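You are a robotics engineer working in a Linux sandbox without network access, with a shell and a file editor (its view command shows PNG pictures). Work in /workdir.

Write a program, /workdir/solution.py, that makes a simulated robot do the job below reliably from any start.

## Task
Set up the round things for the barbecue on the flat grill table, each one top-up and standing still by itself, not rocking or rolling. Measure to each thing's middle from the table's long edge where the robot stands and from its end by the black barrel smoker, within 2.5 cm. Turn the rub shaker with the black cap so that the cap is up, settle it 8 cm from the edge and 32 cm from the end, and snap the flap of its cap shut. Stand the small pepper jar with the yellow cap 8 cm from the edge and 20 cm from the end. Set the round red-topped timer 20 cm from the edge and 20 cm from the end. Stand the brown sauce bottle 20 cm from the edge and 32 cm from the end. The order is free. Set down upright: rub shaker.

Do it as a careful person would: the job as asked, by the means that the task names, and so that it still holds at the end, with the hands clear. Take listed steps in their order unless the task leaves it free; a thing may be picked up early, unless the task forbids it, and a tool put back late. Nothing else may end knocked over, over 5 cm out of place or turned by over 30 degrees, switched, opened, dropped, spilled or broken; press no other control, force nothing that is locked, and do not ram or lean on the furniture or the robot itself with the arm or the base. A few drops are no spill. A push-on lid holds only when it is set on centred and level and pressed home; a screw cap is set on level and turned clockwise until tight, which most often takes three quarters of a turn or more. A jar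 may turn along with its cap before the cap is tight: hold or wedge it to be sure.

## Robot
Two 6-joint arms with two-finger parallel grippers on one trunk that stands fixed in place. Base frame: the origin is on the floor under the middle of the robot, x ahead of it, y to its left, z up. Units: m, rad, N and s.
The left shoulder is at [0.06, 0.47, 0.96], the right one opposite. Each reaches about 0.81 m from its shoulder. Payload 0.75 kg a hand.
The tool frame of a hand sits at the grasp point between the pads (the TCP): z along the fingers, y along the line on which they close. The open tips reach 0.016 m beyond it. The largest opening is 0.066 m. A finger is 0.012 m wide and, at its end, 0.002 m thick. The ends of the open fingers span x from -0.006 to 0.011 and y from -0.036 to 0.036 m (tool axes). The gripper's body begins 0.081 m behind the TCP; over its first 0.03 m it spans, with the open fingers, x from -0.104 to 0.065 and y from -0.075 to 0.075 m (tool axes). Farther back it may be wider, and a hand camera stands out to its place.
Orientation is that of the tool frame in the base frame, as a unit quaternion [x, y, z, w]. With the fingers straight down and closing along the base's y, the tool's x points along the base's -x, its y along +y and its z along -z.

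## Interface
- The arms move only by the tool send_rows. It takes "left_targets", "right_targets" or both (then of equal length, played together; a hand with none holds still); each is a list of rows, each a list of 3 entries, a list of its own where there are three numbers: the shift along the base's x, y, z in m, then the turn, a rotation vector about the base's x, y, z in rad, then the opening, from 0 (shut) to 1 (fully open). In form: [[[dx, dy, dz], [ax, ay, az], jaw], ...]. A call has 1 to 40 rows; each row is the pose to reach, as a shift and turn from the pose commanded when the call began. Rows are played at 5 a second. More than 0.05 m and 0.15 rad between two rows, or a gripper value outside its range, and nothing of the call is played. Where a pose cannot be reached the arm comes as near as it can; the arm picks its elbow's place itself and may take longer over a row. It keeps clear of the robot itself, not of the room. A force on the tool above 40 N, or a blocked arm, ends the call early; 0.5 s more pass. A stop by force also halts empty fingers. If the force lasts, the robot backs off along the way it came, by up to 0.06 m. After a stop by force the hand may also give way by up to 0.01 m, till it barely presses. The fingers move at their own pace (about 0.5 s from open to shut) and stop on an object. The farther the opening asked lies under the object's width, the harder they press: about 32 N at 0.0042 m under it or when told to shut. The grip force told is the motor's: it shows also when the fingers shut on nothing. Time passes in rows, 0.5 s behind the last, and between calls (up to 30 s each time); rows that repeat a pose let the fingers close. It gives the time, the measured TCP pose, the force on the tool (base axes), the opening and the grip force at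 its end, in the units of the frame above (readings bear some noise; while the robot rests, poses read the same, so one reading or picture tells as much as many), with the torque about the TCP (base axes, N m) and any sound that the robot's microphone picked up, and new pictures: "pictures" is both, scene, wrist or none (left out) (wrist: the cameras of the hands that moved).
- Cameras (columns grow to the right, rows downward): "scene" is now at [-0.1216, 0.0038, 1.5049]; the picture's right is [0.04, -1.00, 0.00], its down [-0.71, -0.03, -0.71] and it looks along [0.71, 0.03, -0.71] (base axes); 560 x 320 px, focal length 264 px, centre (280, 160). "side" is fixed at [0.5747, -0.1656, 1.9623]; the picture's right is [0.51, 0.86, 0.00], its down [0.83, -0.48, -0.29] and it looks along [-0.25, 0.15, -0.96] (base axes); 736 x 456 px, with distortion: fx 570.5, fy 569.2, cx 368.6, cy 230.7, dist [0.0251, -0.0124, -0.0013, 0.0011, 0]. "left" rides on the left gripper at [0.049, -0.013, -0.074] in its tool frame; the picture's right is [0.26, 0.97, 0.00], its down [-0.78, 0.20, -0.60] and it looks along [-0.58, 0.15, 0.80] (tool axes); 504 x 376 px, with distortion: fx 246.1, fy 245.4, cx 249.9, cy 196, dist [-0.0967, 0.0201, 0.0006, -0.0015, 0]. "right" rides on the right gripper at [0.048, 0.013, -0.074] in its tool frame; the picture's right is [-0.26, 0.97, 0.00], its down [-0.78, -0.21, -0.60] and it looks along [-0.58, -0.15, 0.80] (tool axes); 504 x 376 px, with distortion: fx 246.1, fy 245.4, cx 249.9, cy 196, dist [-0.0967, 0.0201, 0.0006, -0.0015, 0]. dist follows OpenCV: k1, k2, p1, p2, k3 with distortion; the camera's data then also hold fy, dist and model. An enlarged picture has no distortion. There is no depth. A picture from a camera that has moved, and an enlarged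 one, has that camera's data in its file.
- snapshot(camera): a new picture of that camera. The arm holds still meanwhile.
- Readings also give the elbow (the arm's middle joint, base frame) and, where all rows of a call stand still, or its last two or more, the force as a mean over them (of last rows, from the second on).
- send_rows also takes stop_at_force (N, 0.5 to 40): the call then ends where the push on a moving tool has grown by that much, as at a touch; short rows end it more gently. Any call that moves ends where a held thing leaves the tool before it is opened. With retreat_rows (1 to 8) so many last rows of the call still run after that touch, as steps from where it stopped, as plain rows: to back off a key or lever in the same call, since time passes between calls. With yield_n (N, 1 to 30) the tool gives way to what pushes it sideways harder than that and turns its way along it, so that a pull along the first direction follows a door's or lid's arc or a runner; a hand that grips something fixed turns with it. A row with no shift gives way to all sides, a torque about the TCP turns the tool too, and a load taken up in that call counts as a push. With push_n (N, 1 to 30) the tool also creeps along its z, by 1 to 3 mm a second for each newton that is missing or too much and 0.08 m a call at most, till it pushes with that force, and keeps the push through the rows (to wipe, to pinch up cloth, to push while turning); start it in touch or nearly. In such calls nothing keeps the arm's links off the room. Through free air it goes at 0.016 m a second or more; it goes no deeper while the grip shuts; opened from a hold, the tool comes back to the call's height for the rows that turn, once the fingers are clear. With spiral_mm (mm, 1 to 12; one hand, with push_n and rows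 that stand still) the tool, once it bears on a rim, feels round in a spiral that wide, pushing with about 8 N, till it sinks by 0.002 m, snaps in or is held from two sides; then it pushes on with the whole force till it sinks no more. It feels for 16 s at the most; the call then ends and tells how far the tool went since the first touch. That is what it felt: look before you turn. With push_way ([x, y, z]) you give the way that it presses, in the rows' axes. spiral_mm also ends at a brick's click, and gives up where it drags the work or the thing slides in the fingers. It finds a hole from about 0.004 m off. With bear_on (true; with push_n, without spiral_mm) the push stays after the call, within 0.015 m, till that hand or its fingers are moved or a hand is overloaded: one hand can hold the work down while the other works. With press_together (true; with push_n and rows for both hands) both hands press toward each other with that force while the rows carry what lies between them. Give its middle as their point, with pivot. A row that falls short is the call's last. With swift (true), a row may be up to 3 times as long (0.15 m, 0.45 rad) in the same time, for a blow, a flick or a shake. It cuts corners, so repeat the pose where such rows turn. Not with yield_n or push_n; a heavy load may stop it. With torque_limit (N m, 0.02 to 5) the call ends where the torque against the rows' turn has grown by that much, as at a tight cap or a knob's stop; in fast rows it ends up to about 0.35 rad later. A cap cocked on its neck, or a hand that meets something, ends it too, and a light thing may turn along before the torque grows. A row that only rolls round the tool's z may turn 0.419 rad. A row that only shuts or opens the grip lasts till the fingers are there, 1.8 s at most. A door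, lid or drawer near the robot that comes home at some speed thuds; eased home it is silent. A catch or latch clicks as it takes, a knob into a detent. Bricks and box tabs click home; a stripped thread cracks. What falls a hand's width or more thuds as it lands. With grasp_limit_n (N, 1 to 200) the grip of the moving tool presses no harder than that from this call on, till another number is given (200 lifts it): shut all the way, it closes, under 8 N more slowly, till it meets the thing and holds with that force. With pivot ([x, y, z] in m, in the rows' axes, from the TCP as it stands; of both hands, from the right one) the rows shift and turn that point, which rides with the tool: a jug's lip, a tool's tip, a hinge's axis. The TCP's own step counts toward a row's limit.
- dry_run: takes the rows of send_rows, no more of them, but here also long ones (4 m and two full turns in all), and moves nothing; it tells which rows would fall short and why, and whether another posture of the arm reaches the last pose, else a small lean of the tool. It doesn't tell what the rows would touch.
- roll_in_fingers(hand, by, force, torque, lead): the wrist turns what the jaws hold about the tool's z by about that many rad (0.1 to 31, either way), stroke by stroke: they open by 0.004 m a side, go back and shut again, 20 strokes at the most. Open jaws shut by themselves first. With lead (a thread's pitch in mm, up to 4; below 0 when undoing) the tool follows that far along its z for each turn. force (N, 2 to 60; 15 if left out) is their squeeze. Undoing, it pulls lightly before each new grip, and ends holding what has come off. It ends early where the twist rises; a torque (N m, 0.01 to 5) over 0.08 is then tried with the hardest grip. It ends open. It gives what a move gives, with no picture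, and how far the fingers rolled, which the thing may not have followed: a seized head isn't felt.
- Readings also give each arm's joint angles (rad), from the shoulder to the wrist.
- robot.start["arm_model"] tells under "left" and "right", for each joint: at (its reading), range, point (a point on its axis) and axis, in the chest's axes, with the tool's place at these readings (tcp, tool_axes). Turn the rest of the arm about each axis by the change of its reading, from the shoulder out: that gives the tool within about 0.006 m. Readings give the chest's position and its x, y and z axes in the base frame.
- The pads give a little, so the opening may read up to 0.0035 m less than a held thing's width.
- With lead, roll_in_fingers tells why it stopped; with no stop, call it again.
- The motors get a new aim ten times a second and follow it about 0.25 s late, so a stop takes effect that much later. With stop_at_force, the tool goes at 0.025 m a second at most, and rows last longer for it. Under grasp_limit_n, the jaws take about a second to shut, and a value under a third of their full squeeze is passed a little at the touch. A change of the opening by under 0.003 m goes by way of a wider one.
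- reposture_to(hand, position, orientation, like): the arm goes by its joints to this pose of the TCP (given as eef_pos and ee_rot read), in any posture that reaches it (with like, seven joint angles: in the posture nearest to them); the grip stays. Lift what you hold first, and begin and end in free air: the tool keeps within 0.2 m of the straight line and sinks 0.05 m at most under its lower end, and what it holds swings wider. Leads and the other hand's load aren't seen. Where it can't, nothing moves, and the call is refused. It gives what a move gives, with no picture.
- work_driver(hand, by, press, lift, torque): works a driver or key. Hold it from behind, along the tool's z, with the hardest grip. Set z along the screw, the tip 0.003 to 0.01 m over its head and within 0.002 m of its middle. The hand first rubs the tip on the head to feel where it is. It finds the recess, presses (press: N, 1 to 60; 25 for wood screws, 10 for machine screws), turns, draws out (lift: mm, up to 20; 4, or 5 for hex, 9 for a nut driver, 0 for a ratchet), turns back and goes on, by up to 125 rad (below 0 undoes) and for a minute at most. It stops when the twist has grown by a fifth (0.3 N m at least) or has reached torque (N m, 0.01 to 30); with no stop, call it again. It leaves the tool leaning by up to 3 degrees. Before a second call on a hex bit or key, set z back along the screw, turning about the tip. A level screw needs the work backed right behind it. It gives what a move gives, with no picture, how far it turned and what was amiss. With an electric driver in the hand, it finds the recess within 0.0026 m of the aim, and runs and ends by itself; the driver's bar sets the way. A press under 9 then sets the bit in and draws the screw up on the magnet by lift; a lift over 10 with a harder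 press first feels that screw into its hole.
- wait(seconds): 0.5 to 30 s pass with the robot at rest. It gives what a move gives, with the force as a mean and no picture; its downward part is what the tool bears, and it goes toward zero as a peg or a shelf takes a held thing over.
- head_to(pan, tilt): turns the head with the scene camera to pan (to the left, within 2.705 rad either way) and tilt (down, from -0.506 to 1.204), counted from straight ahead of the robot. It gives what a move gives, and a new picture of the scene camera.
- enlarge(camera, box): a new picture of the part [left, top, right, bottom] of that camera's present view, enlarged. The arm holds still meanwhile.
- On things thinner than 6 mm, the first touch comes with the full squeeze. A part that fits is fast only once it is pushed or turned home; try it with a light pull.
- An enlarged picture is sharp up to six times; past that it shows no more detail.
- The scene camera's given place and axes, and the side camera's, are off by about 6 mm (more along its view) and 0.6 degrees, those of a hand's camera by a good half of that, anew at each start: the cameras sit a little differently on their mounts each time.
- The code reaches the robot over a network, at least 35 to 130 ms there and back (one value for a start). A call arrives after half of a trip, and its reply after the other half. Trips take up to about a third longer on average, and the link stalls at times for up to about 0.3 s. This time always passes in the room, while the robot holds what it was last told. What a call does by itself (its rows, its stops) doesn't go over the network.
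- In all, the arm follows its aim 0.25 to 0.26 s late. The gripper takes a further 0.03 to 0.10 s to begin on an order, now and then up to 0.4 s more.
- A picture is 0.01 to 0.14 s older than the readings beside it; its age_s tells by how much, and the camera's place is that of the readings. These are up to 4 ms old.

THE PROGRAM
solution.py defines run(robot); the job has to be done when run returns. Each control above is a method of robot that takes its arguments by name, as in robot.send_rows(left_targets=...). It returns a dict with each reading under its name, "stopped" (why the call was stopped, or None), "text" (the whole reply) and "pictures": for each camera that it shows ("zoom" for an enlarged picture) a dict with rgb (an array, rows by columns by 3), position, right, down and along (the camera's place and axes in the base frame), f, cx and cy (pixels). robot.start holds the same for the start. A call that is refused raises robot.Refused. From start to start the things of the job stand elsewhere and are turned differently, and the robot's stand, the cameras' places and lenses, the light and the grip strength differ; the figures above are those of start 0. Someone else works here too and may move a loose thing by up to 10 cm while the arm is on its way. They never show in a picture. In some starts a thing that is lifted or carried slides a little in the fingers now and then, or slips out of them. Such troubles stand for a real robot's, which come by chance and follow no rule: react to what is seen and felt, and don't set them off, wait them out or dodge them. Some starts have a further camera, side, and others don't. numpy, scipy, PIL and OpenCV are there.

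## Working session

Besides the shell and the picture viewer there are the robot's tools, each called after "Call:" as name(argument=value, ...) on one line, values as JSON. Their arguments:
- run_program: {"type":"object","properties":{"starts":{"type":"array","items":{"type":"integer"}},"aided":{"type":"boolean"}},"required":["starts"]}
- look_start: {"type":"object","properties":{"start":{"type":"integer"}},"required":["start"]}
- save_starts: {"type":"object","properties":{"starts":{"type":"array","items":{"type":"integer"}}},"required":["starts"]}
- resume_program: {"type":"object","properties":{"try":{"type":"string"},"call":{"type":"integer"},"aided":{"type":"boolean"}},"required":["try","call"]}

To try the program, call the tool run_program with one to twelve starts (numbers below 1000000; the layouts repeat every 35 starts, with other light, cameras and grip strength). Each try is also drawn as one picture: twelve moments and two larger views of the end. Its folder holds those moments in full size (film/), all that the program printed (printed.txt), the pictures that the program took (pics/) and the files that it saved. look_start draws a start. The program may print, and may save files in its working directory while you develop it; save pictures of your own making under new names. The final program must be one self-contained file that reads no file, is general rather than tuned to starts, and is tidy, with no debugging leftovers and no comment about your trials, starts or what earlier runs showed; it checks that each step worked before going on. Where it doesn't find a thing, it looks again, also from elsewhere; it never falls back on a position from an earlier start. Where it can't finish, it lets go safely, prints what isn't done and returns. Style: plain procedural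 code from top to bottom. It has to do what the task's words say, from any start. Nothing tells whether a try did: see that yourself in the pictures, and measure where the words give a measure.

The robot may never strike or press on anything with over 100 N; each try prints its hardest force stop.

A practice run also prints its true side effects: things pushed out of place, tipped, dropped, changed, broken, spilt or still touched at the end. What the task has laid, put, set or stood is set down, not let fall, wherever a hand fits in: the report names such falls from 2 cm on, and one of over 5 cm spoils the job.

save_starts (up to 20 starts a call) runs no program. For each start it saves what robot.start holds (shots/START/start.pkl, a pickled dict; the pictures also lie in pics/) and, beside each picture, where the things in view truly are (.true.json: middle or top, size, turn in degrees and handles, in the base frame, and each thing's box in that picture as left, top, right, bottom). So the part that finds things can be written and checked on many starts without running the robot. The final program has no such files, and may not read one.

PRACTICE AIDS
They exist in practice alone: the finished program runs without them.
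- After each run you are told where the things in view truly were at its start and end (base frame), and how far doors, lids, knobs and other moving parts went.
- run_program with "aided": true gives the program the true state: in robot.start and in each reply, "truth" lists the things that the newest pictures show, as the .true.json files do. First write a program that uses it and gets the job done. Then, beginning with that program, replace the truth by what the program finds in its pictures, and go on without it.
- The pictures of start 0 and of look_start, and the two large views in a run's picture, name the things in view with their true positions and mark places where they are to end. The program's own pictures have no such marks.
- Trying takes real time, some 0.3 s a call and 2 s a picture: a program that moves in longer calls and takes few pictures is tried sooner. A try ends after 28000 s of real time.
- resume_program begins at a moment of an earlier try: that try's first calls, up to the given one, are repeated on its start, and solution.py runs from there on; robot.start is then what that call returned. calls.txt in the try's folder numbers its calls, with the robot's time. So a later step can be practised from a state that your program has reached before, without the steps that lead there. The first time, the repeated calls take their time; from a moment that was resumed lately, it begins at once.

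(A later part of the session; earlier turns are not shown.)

```bash
cd /workdir/dev; cat p[5-9]_*.py | head -700
```

```text
# ---------------------------------------------------------------- looking

def close_up(robot, whole, low, high):
    """An enlarged view of the part of the head camera's view whole that holds the box from low to high."""
    rows, columns = whole["free"].shape
    pixels = project(whole, np.array(list(itertools.product(*zip(low, high)))))
    first = np.clip(pixels.min(0) - 4, 0, [columns - 40, rows - 24])
    last = np.clip(pixels.max(0) + 4, first + [40, 24], [columns, rows])
    box = [int(first[0]), int(first[1]), int(last[0]), int(last[1])]
    return dict(make_view(robot.enlarge(camera="scene", box=box)["pictures"]["zoom"]), eye=whole["eye"])


def table_corner(view, edge_range, end_range, stretch, slants):
    """The corner between the long edge and the smoker's end, and the directions along both."""
    strength, on_edge, inward = find_rim(view, edge_range, np.array([1.0, 0, 0]), stretch, slants)
    if strength < 0.004:
        return None
    strength, on_end, _ = find_rim(view, end_range, np.array([0, 1.0, 0]),
                                   (on_edge[0] + 0.07, on_edge[0] + 0.26), slants)
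    if strength < 0.004:
        return None
    lengthwise = np.cross(UP, inward)
    return {"corner": on_edge + ((on_end - on_edge) @ lengthwise) * lengthwise,
            "inward": inward, "lengthwise": lengthwise}


def find_table(robot, state):
    """Turn the head to the table and measure its corner, first roughly, then enlarged."""
    for pan, tilt in ((0.0, 0.87), (-0.35, 0.95), (0.3, 0.8)):
        state["reply"] = robot.head_to(pan=pan, tilt=tilt)
        state["scene"] = make_view(state["reply"]["pictures"]["scene"])
        rough = table_corner(state["scene"], (0.1, 0.45), (-0.9, 0.1), (-0.15, 0.5), np.arange(-0.1, 0.101, 0.005))
        if rough:
            x, y, _ = corner = rough["corner"]
            view = close_up(robot, state["scene"], corner - [0.04, 0.04, 0], corner + [0.3, 0.55, 0])
            table = table_corner(view, (x - 0.03, x + 0.03), (y - 0.03, y + 0.03), (y + 0.07, y + 0.5),
                                 np.arange(-0.1, 0.101, 0.003))
            if table:
                return dict(table, last={}, failed=[], pushes=[], sightings=0)
    return None


def reconcile(state, table, offset):
    """A hand has found a thing this far from where the head camera has it: move the camera's place,
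    and all that it has measured, so that they agree with the hands on average."""
    table["sightings"] += 1
    shift = offset * [1, 1, 0] / (table["sightings"] + 0.5)
    state["scene"]["eye"] = state["scene"]["eye"] + shift
    table["corner"] = table["corner"] + shift
    table["last"] = {name: (foot + shift, axis) for name, (foot, axis) in table["last"].items()}
    table["failed"] = [dict(move, start=move["start"] + shift) for move in table["failed"]]


def work_area(table):
    """Low and high corner of the space in which the things are sought."""
    return table["corner"] + [0.01, 0.01, 0], table["corner"] + [0.66, 0.76, 0.17]


def table_view(robot, state, table):
    """The head camera's enlarged view of the work area, with the arms marked as hiding it."""
    view = close_up(robot, state["scene"], *work_area(table))
    for hand in HANDS:
        tcp, frame, elbow = arm_pose(hand, read_joints(state, hand))
        wrist = tcp - WRIST_TO_TCP * frame[:, 2]
        points = np.vstack([tcp + HAND_BALLS[:, :3] @ frame.T, np.linspace(wrist, elbow, 8),
                            np.linspace(elbow, SHOULDER[hand], 8)])
        for point, radius in zip(points, np.append(HAND_BALLS[:, 3] + 0.008, [0.045] * 16)):
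            depth = (point - view["eye"]) @ view["axes"][2]
            if depth > 0.1:
                cv2.circle(view["free"], project(view, point).astype(int).tolist(), int(view["f"] * radius / depth), 0, -1)
    return view


def trust(table, name, foot, axis):
    """A bonus for the pose that the thing last had, less a penalty for each grasp that failed there."""
    last_foot, last_axis = table["last"].get(name, (foot, -axis))
    failures = sum(move["name"] == name and np.linalg.norm(move["start"] - foot - move["level"] * axis) < 0.015
                   for move in table["failed"])
    return 0.08 * (np.linalg.norm(last_foot - foot) < 0.02 and last_axis @ axis > 0.9) - 0.1 * failures


def find_things(view, table, low, high, known, least):
    """Poses of the things that are not yet known and that the view shows between low and high.

    A standing thing looks much like one that lies pointing away, so lying has to fit clearly better.
    """
    found = {}
    for name in sorted(set(PLACES) - set(known), key=lambda name: (name == "shaker", -HEIGHT[name])):
        fits = []
        for lying in (False, True):
            score, foot, axis = find_on_table(view, name, low, high, lying, {**known, **found})
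            bias = trust(table, name, foot, axis) if score else 0
            fits.append((score + bias - 0.14 * lying, score + max(bias, 0), (foot, axis)))
            if score + bias > SURE + 0.05:
                break
        _, score, pose = max(fits, key=lambda fit: fit[0])
        if score > least:
            found[name] = pose
    return found


def remeasure(view, things):
    """The things as this view has them where it shows them at all, for every camera errs in its own way."""
    measured = {}
    for name, pose in things.items():
        middle = pose[0] + HEIGHT[name] / 2 * pose[1]
        score, foot, axis = find_on_table(view, name, middle - 0.03, middle + 0.03, not standing(pose), {})
        measured[name] = (foot, axis) if score > SEEN + 0.07 and axis @ pose[1] > 0.9 else pose
    return measured


def map_clutter(table, view, things):
    """Note how far each spot is from the flat things on the table, and from the taller bowl of sauce."""
    xs, ys = (table["corner"][k] - MAP_MARGIN + MAP_CELL * np.arange(MAP_SIZE[k]) for k in (0, 1))
    view = dict(view, free=view["free"].copy())
    for name, (foot, axis) in things.items():
        hull = cv2.convexHull(project(view, outline(name, foot, axis, view["eye"])[0]).astype(np.int32))
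        cv2.fillPoly(view["free"], [hull], 0)
        cv2.polylines(view["free"], [hull], True, 0, 7)
    rgb, shown = from_above(view, view["rgb"], xs, ys, 0.012)
    ratio = rgb / np.median(rgb[40:85, 45:110].reshape(-1, 3), axis=0)
    flat = shown & ((np.ptp(ratio, axis=2) > 0.25 * ratio.max(2) + 0.05) | (ratio.min(2) > 1.55))
    brown, shown = from_above(view, view["colours"][..., COLOURS.index("brown")], xs, ys, 0.028)
    table["clutter"] = {}
    for height, marks, speck, around in ((0.03, flat, 2, 0), (0.055, shown & (brown > 0.5), 9, 0.028)):
        marks[:25], marks[:, :25] = False, False
        marks = cv2.morphologyEx(marks.astype(np.uint8), cv2.MORPH_OPEN, np.ones((speck, speck), np.uint8))
        table["clutter"][height] = np.clip(MAP_CELL * cv2.distanceTransform(1 - marks, cv2.DIST_L2, 5) - around, 0, 1)


def tool_view(robot, state, hand):
    """A new view from the hand's camera, given in the tool frame; the open fingers in it gauge its mount."""
    view = make_view(robot.snapshot(camera=hand)["pictures"][hand])
    tcp, frame = read_pose(state, hand)
    view["eye"], view["axes"] = frame.T @ (view["eye"] - tcp), view["axes"] @ frame
    if state["jaw"][hand] == 1:
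        state["mounts"][hand].append(fit_mount(view))
    eyes, axes, quality = (np.array(column) for column in zip(*state["mounts"][hand]))
    weights = np.maximum(quality, 0.01) ** 8
    view["eye"] = np.average(eyes, axis=0, weights=weights)
    view["axes"] = Rotation.from_matrix(axes).mean(weights).as_matrix()
    hide_fingers(view, state["reply"][hand + "_width"])
    return view


def hand_view(robot, state, hand):
    view, (tcp, frame) = tool_view(robot, state, hand), read_pose(state, hand)
    return dict(view, eye=tcp + frame @ view["eye"], axes=view["axes"] @ frame.T)


def other_views(robot, state, table):
    """Further views of the table, one after the other, for things that the head camera misses."""
    low, high = work_area(table)
    yield close_up(robot, state["scene"], low - [0, 0.05, 0], high + [0.15, 0.3, 0])
    if "side" in robot.start["pictures"]:
        yield make_view(robot.snapshot(camera="side")["pictures"]["side"])
    for hand in HANDS:
        toward = unit(((low + high) / 2 - SHOULDER[hand]) * [1, 1, 0])
        frame = grasp_frames(UP, toward, 1.3, 1)
        reach_for(robot, state, hand, SHOULDER[hand] + 0.36 * toward + 0.16 * UP, frame)
        view = hand_view(robot, state, hand)
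        park(robot, state, hand)
        yield view


def survey(robot, state, table):
    """Where the things are now; one that is not found is left out."""
    low, high = work_area(table)
    views, further = [table_view(robot, state, table)], other_views(robot, state, table)
    things = find_things(views[0], table, low, high, {}, SURE)
    high = high + [0.1, 0.3, 0]
    while len(things) < len(PLACES) and (view := next(further, None)):
        views.append(view)
        things.update(remeasure(views[0], find_things(view, table, low, high, things, SURE)))
    for view in views:
        things.update(remeasure(views[0], find_things(view, table, low, high, things, FOUND)))
    table["last"].update(things)
    map_clutter(table, views[0], things)
    return things


def shifted_things(robot, state, table, things, held=None):
    """Those of the things that the head camera now plainly sees somewhere else, with their new poses."""
    view = table_view(robot, state, table)
    shifted = {}
    for name, (foot, axis) in things.items():
        in_sight = lookup(view, project(view, outline(name, foot, axis, view["eye"])[0]))[2].mean() > 0.7
        if name != held and in_sight and likeness(view, name, foot[None], axis[None])[0] < 0.45:
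            others = {other: pose for other, pose in things.items() if other != name}
            pose = find_things(view, table, foot - 0.2, foot + 0.2, others, FOUND).get(name)
            if pose and np.linalg.norm(pose[0] - foot) > 0.015:
                shifted[name] = pose
    return shifted


# ---------------------------------------------------------------- handling

# Openings that the fingers may read when they hold each thing.
HELD_WIDTH = {"shaker": (0.044, 0.059), "jar": (0.03, 0.047), "timer": (0.052, 0.0645), "bottle": (0.034, 0.0635)}


def merge_looks(looks, axis):
    """Where a point lies by the arm's readings, and the small turn by which they misread the hand.

    Each look holds the TCP, the point and the thing's axis as they appeared from the hand camera,
    and the error to expect in that axis.
    """
    rows, values = [np.c_[np.zeros((3, 3)), np.eye(3)] / 0.05], [np.zeros(3)]
    for tcp, point, seen_axis, doubt in looks:
        error = 0.0003 + 0.012 * np.linalg.norm(point - tcp)
        rows += [np.c_[np.eye(3), np.cross(point - tcp, -np.eye(3)).T] / error,
                 np.c_[np.zeros((3, 3)), np.cross(axis, -np.eye(3)).T] / doubt]
        values += [point / error, (seen_axis - axis) / doubt]
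    solution = np.linalg.lstsq(np.vstack(rows), np.concatenate(values), rcond=None)[0]
    return solution[:3], turn(solution[3:])


def look_at(robot, state, hand, name, pose, level, looks):
    """Add a look at the point at this level of the thing's axis; gives merge_looks, or None if unseen."""
    foot, axis = pose
    point, skew = merge_looks(looks, axis) if looks else (foot + level * axis, np.eye(3))
    tcp = read_pose(state, hand)[0]
    expected = tcp + skew @ (point - level * axis - tcp)
    score, foot, seen_axis = find_near(hand_view(robot, state, hand), name, expected, skew @ axis,
                                       0.01 if looks else 0.04)
    if score < SEEN:
        return None
    doubt = 0.05 if name == "shaker" and standing(pose) else 0.02  # its pale label blends with the table
    looks.append((tcp, foot + level * seen_axis, seen_axis, doubt))
    return merge_looks(looks, axis)


def back_away(robot, state, hand, distance):
    tcp, frame = read_pose(state, hand)
    move_to(robot, state, hand, tcp - distance * frame[:, 2], frame, 0.015)


def take(robot, state, table, things, move):
    """Come at the thing under the hand camera's guidance and grip it; gives the grip, or None."""
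    name, hand, frame, level = move["name"], move["hand"], move["pick"], move["level"]
    point, axis, skew, looks = move["start"], things[name][1], np.eye(3), []
    if not reach_for(robot, state, hand, point - LOOKS[0] * frame[:, 2], frame):
        return None
    for back in LOOKS:
        if looks and not move_to(robot, state, hand, point - back * frame[:, 2], skew @ frame, within=0.003):
            return None
        if shifted_things(robot, state, table, things):
            return None
        merged = look_at(robot, state, hand, name, things[name], level, looks)
        if merged is None:
            return None
        point, skew = merged
        move["offset"] = point - move["start"]
        if np.linalg.norm(move["offset"]) > (0.045 if table["sightings"] or len(looks) > 1 else 0.022):
            return None  # the plan no longer holds
    aim = point - (0 if standing(things[name]) else 0.004) * frame[:, 2]  # keeps the tips off what it lies on
    if not (move_to(robot, state, hand, aim - 0.036 * frame[:, 2], skew @ frame, 0.008, within=0.0015)
            and move_to(robot, state, hand, aim, skew @ frame, 0.008)):
        return None
    tcp = read_pose(state, hand)[0]
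    if np.linalg.norm(tcp - aim) > 0.01:
        return None
    state["grip_height"] = GRIP[name]
    set_jaw(robot, state, hand, 0.0, 4)
    if not holds(state, hand, name):
        return None
    return {"foot": frame.T @ (point - tcp) * [1, 0, 1] - level * frame.T @ axis, "axis": frame.T @ axis,
            "skew": frame.T @ skew @ frame, "view": tool_view(robot, state, hand)}


def holds(state, hand, name):
    return HELD_WIDTH[name][0] < state["reply"][hand + "_width"] < HELD_WIDTH[name][1]


def has_slid(robot, state, hand, name, grip):
    """Look at the held thing. If it has slid or turned in the fingers, bring grip up to date and tell so."""
    view = tool_view(robot, state, hand)
    foot, axis = track_held(grip["view"], view, name, grip["foot"], grip["axis"])
    slid = np.linalg.norm(axis - grip["axis"]) > 0.1 or abs(foot @ axis - grip["foot"] @ grip["axis"]) > 0.007
    if slid:
        grip.update(view=view, foot=foot, axis=axis)
    return slid


def lower_until_borne(robot, state, hand, depth):
    """Go down in small steps until something stops the hand, then ease off to a light touch."""
    start, frame = read_pose(state, hand)
    for sunk in np.arange(0.004, depth, 0.004):
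        tcp = read_pose(state, hand)[0]
        move_to(robot, state, hand, np.append(start[:2], tcp[2] - 0.004), frame, 0.004)
        short = sunk - (start - read_pose(state, hand)[0])[2]
        if short > 0.006:
            return send_poses(robot, state, hand, [tcp, tcp + (short - 0.003) * UP], [frame, frame])
    return False


def carry(robot, state, table, things, move, grip):
    """Carry the held thing to just above its spot, and set it right again if it slides on the way.

    Tells whether it got there.
    """
    name, hand = move["name"], move["hand"]
    things = {**things, **shifted_things(robot, state, table, things, name)}
    others = {other: pose for other, pose in things.items() if other != name}
    tcp, frame = read_pose(state, hand)
    going = (is_free(others, name, move["spot"], 0.008)
             and move_to(robot, state, hand, tcp + 0.025 * UP, frame, 0.01, within=0.006))
    for leg in range(4):
        if not (going and holds(state, hand, name)):
            break
        if not has_slid(robot, state, hand, name, grip) and leg > 0:
            return True
        tcp, frame = read_pose(state, hand)
        cost, path, goal = plan_put(table, others, move, grip, (tcp - move["offset"], frame @ grip["skew"].T))
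        if np.isinf(cost):
            break
        tcps, frames, _ = arm_pose(hand, path)
        tcps, frames = tcps + move["offset"], frames @ grip["skew"]
        path = joints_for(hand, tcps, frames)
        going = (move_to(robot, state, hand, tcps[0], frames[0], 0.01, within=0.006) and holds(state, hand, name)
                 and follow(robot, state, hand, path, 0.018) and holds(state, hand, name))
        if going:
            going = move_to(robot, state, hand, goal + move["offset"] + 0.016 * UP, frames[-1], 0.008, within=0.003)
        elif holds(state, hand, name):  # stopped on the way: take it back to where there is room for it
            follow(robot, state, hand, path[nearest_step(state, hand, path)::-1], 0.01)
            move_to(robot, state, hand, tcp, frame, 0.008, within=0.006)
    return False


def let_go(robot, state, hand):
    """Lower whatever the hand holds until it is borne, open the fingers and take the hand away."""
    if state["jaw"][hand] < 1 and state["reply"][hand + "_width"] > 0.003:
        for _ in range(8):  # high up, friction may feel like a touch
            lower_until_borne(robot, state, hand, read_pose(state, hand)[0][2] - TABLE_Z)
            if read_pose(state, hand)[0][2] < TABLE_Z + state["grip_height"] + 0.045:
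                break
        set_jaw(robot, state, hand, 1.0, 6)
    if read_pose(state, hand)[0][2] < TABLE_Z + 0.25:
        back_away(robot, state, hand, BACK_OFF)
    park(robot, state, hand)
    if state["jaw"][hand] < 1:
        set_jaw(robot, state, hand, 1.0)


def move_thing(robot, state, table, things, move):
    """Make one planned move; tells whether the thing was stood on its spot."""
    grip = take(robot, state, table, things, move)
    arrived = bool(grip) and carry(robot, state, table, things, move, grip)
    let_go(robot, state, move["hand"])
    if arrived:
        table["last"][move["name"]] = (move["spot"], UP)
    elif table["sightings"] or "offset" not in move:
        table["failed"].append(move)
    if "offset" in move:
        reconcile(state, table, move["offset"])
    return arrived


# ---------------------------------------------------------------- the shaker's flap
# The flap is a half disc, hinged across the middle of the cap's top. Open, it uncovers three tan holes.

FLAP_WAYS = heading(np.arange(0, 2 * np.pi, np.pi / 36))  # directions in which it may point when shut
HOLE_AREA = 60e-6
CLEAR = 0.42  # least score of a fit that places the cap well enough to read its top
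HAND_CAMERA = np.array([0.049, 0.0, -0.074])  # in the tool frame, as is the next
CAP_IN_SIGHT = np.array([-0.03, 0.0, 0.055])
CAP_LOOKS = (1.8, 1.0)  # multiples of CAP_IN_SIGHT from which the cap is seen before a push
FINGERTIP = np.array([[x, y, 0.016] for x in (-0.003, 0.009) for y in (-0.002, 0.002)])  # of the shut fingers


def cap_marks(view, foot, axis):
    """What the cap's top shows: the direction of its uncovered holes, as long as they are many,
    and for each of FLAP_WAYS how clearly a hinge line runs across it."""

    def colours_at(offsets):
        return sample(view["rgb"], project(view, foot + HEIGHT["shaker"] * axis + offsets - dot(offsets, axis) * UP))

    cell = 0.0005
    grid = np.moveaxis(np.mgrid[-0.03:0.03:cell, -0.03:0.03:cell, 0:1], 0, -1)[:, :, 0]
    rgb = cv2.GaussianBlur(colours_at(grid), (0, 0), 1.5) / np.clip(np.median(view["rgb"]) / 0.45, 0.6, 1.3)
    disc = cv2.getStructuringElement(cv2.MORPH_ELLIPSE, (27, 27))
    warm = cv2.morphologyEx(rgb[..., 0] - rgb[..., 2], cv2.MORPH_TOPHAT, disc) > 0.055
    holes = warm & (rgb[..., 0] > 0.22) & (np.abs(np.linalg.norm(grid, axis=2) - 0.0175) < 0.0055)
    hinge = []
    for way in FLAP_WAYS:
        band = np.arange(-0.004, 0.0041, cell)[:, None, None] * way
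        level = np.log(colours_at(band + np.linspace(-0.02, 0.02, 41)[:, None] * np.cross(UP, way)).mean(2) + 0.04)
        hinge.append(np.abs(np.clip(level[3:] - level[:-3], -0.25, 0.25).mean(1)).max())
    return unit(grid[holes]).sum(0) * cell ** 2 / HOLE_AREA, np.array(hinge)


def cap_poses(table, things, way):
    """Poses from which a hand camera looks down on the cap at a slant, those that face way first."""
    top, poses = things["shaker"][0] + HEIGHT["shaker"] * UP, []
    for hand, lean in itertools.product(HANDS, (0.3, 0.45, 0.6)):
        outward = unit((top - SHOULDER[hand]) * [1, 1, 0])
        frames = grasp_frames(UP, outward, np.pi / 2 - lean, 1) @ turn(np.linspace(-2.5, 2.5, 21)[:, None] * UP)
        tcps, sights = top - frames @ CAP_IN_SIGHT, frames @ unit(CAP_IN_SIGHT - HAND_CAMERA)
        costs = path_cost(table, things, hand, np.array([way_down(hand, *pose) for pose in zip(tcps, frames)]))
        costs += 20 * (np.arcsin(-sights[:, 2]) - 0.85) ** 2 + unit(sights * [1, 1, 0]) @ way
        poses += zip(costs, itertools.repeat(hand), tcps, frames, unit(sights * [1, 1, 0]))
    return [pose[1:] for pose in sorted(poses, key=lambda pose: pose[0]) if pose[0] < 2.5]


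def look_at_cap(robot, state, table, things, way, count):
    """Look at the cap from up to count sides, until holes show; gives the summed cap_marks, or None."""
    tried, marks, last = [], [], None
    for hand, tcp, frame, sight in cap_poses(table, things, way):
        if len(marks) == count or marks and np.linalg.norm(marks[-1][0]) > 1:
            break
        if any(sight @ other > 0.5 for other in tried):
            continue
        if last not in (None, hand):
            park(robot, state, last)
        tried, last = tried + [sight], hand
        if reach_for(robot, state, hand, tcp, frame):
            view = hand_view(robot, state, hand)
            score, foot, axis = find_near(view, "shaker", *things["shaker"], 0.03)
            if score > CLEAR:
                marks.append(cap_marks(view, foot, axis))
    for hand in HANDS:
        park(robot, state, hand)
    return [sum(column) for column in zip(*marks)] or None


def plan_push(table, things, way):
    """The hand and the frame, nearly upright and unlike those tried before, with which to push the flap shut."""
    top, pushes = things["shaker"][0] + HEIGHT["shaker"] * UP, []
    around = heading(np.arange(0, 2 * np.pi, np.pi / 12))
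    for hand, lean in itertools.product(HANDS, (0, 0.15, 0.3, 0.45)):
        frames = grasp_frames(UP, around, np.pi / 2 - lean, 1)
        tcps = [top - back * frames @ CAP_IN_SIGHT for back in CAP_LOOKS]
        tcps += [np.tile(top + above * UP, (len(frames), 1)) for above in (0.056, 0.036, 0.016)]
        costs = path_cost(table, things, hand, joints_for(hand, np.stack(tcps, axis=1), frames[:, None]), "shaker")
        costs += sum(frames[:, :, 1] @ tried[:, 1] > 0.8 for tried in table["pushes"])
        pushes += zip(costs + lean * (1 - 0.5 * around @ way), itertools.repeat(hand), frames)
    cost, hand, frame = min(pushes, key=lambda push: push[0])
    return (hand, frame) if np.isfinite(cost) else None


def at_height(point, frame, height):
    """The seen point brought to a known height. Half of its error is put down to the camera's line of sight."""
    sight = frame @ (CAP_IN_SIGHT - HAND_CAMERA)
    return point + (height - point[2]) * (sight / sight[2] + UP) / 2


def push_flap(robot, state, things, hand, frame, way, reaches):
    """Push the flap shut with the fingertips; tells whether it clicked, or None if it was not pressed.

    The tips first feel the height of the cap behind the hinge. Then they go down a spiral that closes
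    in on the hinge, so they bear down and don't tip the shaker, once for each of reaches until it clicks.
    """
    top, skew, looks = things["shaker"][0] + HEIGHT["shaker"] * UP, np.eye(3), []
    if not reach_for(robot, state, hand, top - CAP_LOOKS[0] * frame @ CAP_IN_SIGHT, frame):
        return None
    for back in CAP_LOOKS:
        move_to(robot, state, hand, top - back * frame @ CAP_IN_SIGHT, skew @ frame, within=0.006)
        merged = look_at(robot, state, hand, "shaker", things["shaker"], HEIGHT["shaker"], looks)
        if merged is None:
            return None
        top, skew = at_height(merged[0], frame, TABLE_Z + HEIGHT["shaker"]), merged[1]
    set_jaw(robot, state, hand, 0.0)
    corners, frame = FINGERTIP @ frame.T, skew @ frame
    tip = np.append(corners.mean(0)[:2], corners[:, 2].min())
    state["heard"] = ""
    pressed = (move_to(robot, state, hand, top - tip - 0.013 * way + 0.04 * UP, frame, 0.008, within=0.003)
               and move_to(robot, state, hand, top - tip - 0.013 * way + 0.014 * UP, frame, 0.006)
               and lower_until_borne(robot, state, hand, 0.036))
    top = at_height(top, frame, (read_pose(state, hand)[0] + tip)[2])
    angles = np.linspace(2.0, 0.3, 12)[:, None]
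    spiral = np.minimum(0.0155 + 0.008 * angles, 0.027) * (np.cos(angles) * way + np.sin(angles) * UP)
    for reach in reaches:
        if not pressed or "click" in state["heard"]:
            break
        tcps = top - tip + (reach - np.ptp(corners @ way) / 2) * way + spiral
        pressed = (move_to(robot, state, hand, tcps[0], frame, 0.005, within=0.002)
                   and play_path(robot, state, hand, joints_for(hand, tcps, frame), 0.003)
                   and lower_until_borne(robot, state, hand, 0.02))
    move_to(robot, state, hand, read_pose(state, hand)[0] + 0.06 * UP, frame, 0.01)
    set_jaw(robot, state, hand, 1.0)
    return "click" in state["heard"] or (False if pressed else None)


def shut_flap(robot, state, table, things):
    """Push the flap home and look at it again; tells whether it is shut.

    Where no hole shows, the flap may still be ajar, so both halves of the cap's top are pressed.
    """
    marks = look_at_cap(robot, state, table, things, np.zeros(3), 4)
    if marks is None:
        return False
    holes, hinge = marks
    way = FLAP_WAYS[np.argmax(hinge + 0.15 * np.linalg.norm(holes) * FLAP_WAYS @ holes)]
    gaping, pressed, clicked = np.linalg.norm(holes) > 0.5, 0, False
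    for way in [way] if gaping else [way, -way]:
        push = plan_push(table, things, way)
        if push:
            table["pushes"].append(push[1])
            clicked = push_flap(robot, state, things, *push, way, (0.002, 0.009) if gaping else (0.0,))
            pressed += clicked is not None
            park(robot, state, push[0])
        if clicked:
            break
    if not clicked and pressed < 2:
        return False
    marks = look_at_cap(robot, state, table, things, way, 1)
    return marks is None or np.linalg.norm(marks[0]) < 0.5


# ---------------------------------------------------------------- the job

ROUNDS = 18
TOLERANCE = 0.025


def misplacement(table, name, pose):
    return np.linalg.norm((pose[0] - place_of(table, name))[:2]) if standing(pose) else np.inf


def set_up(robot, state, undone):
    """Survey and act in turns until all is as asked; undone always names what is not."""
    for hand in HANDS:
        park(robot, state, hand)
    table = find_table(robot, state)
    if table is None:
        print("The table's corner was not found.")
        return
    settings, flap_shut, pushes = dict.fromkeys(PLACES, 0), False, 0
    for turns_left in range(ROUNDS, -1, -1):
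        things = survey(robot, state, table)
        errors = {name: misplacement(table, name, pose) for name, pose in things.items()}
        undone[:] = [f"the {name} is not on its place" for name in PLACES if errors.get(name, np.inf) > TOLERANCE]
        undone += [] if flap_shut else ["the shaker's flap is not shut"]
        if turns_left == 0:
            return
        names = [name for name in things if errors[name] > min(0.009 + 0.002 * settings[name], 0.015)]
        things = {**table["last"], **things}  # keep clear of where an unseen thing last was
        move = plan_next(table, things, names)
        if move:
            arrived = move_thing(robot, state, table, things, move)
            settings[move["name"]] += arrived
            flap_shut = flap_shut and (arrived or move["name"] != "shaker")
        elif not flap_shut and pushes < 5 and np.isfinite(errors.get("shaker", np.inf)):
            flap_shut, pushes = shut_flap(robot, state, table, things), pushes + 1
        else:
            return


def run(robot):
    state = {"reply": robot.start, "heard": "", "grip_height": 0.0, "jaw": dict.fromkeys(HANDS, 1.0),
             "lead": {hand: np.zeros(6) for hand in HANDS}, "mounts": {hand: [] for hand in HANDS}}
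    undone = ["nothing is set up"]
    for _ in range(2):
        try:
            set_up(robot, state, undone)
            break
        except (robot.Refused, ValueError, IndexError) as trouble:
            print("The work was interrupted:", trouble)
            for hand in HANDS:
                with contextlib.suppress(robot.Refused):
                    let_go(robot, state, hand)
    print("Not done: " + "; ".join(undone) + "." if undone else "All four things stand on their places, flap shut.")
```

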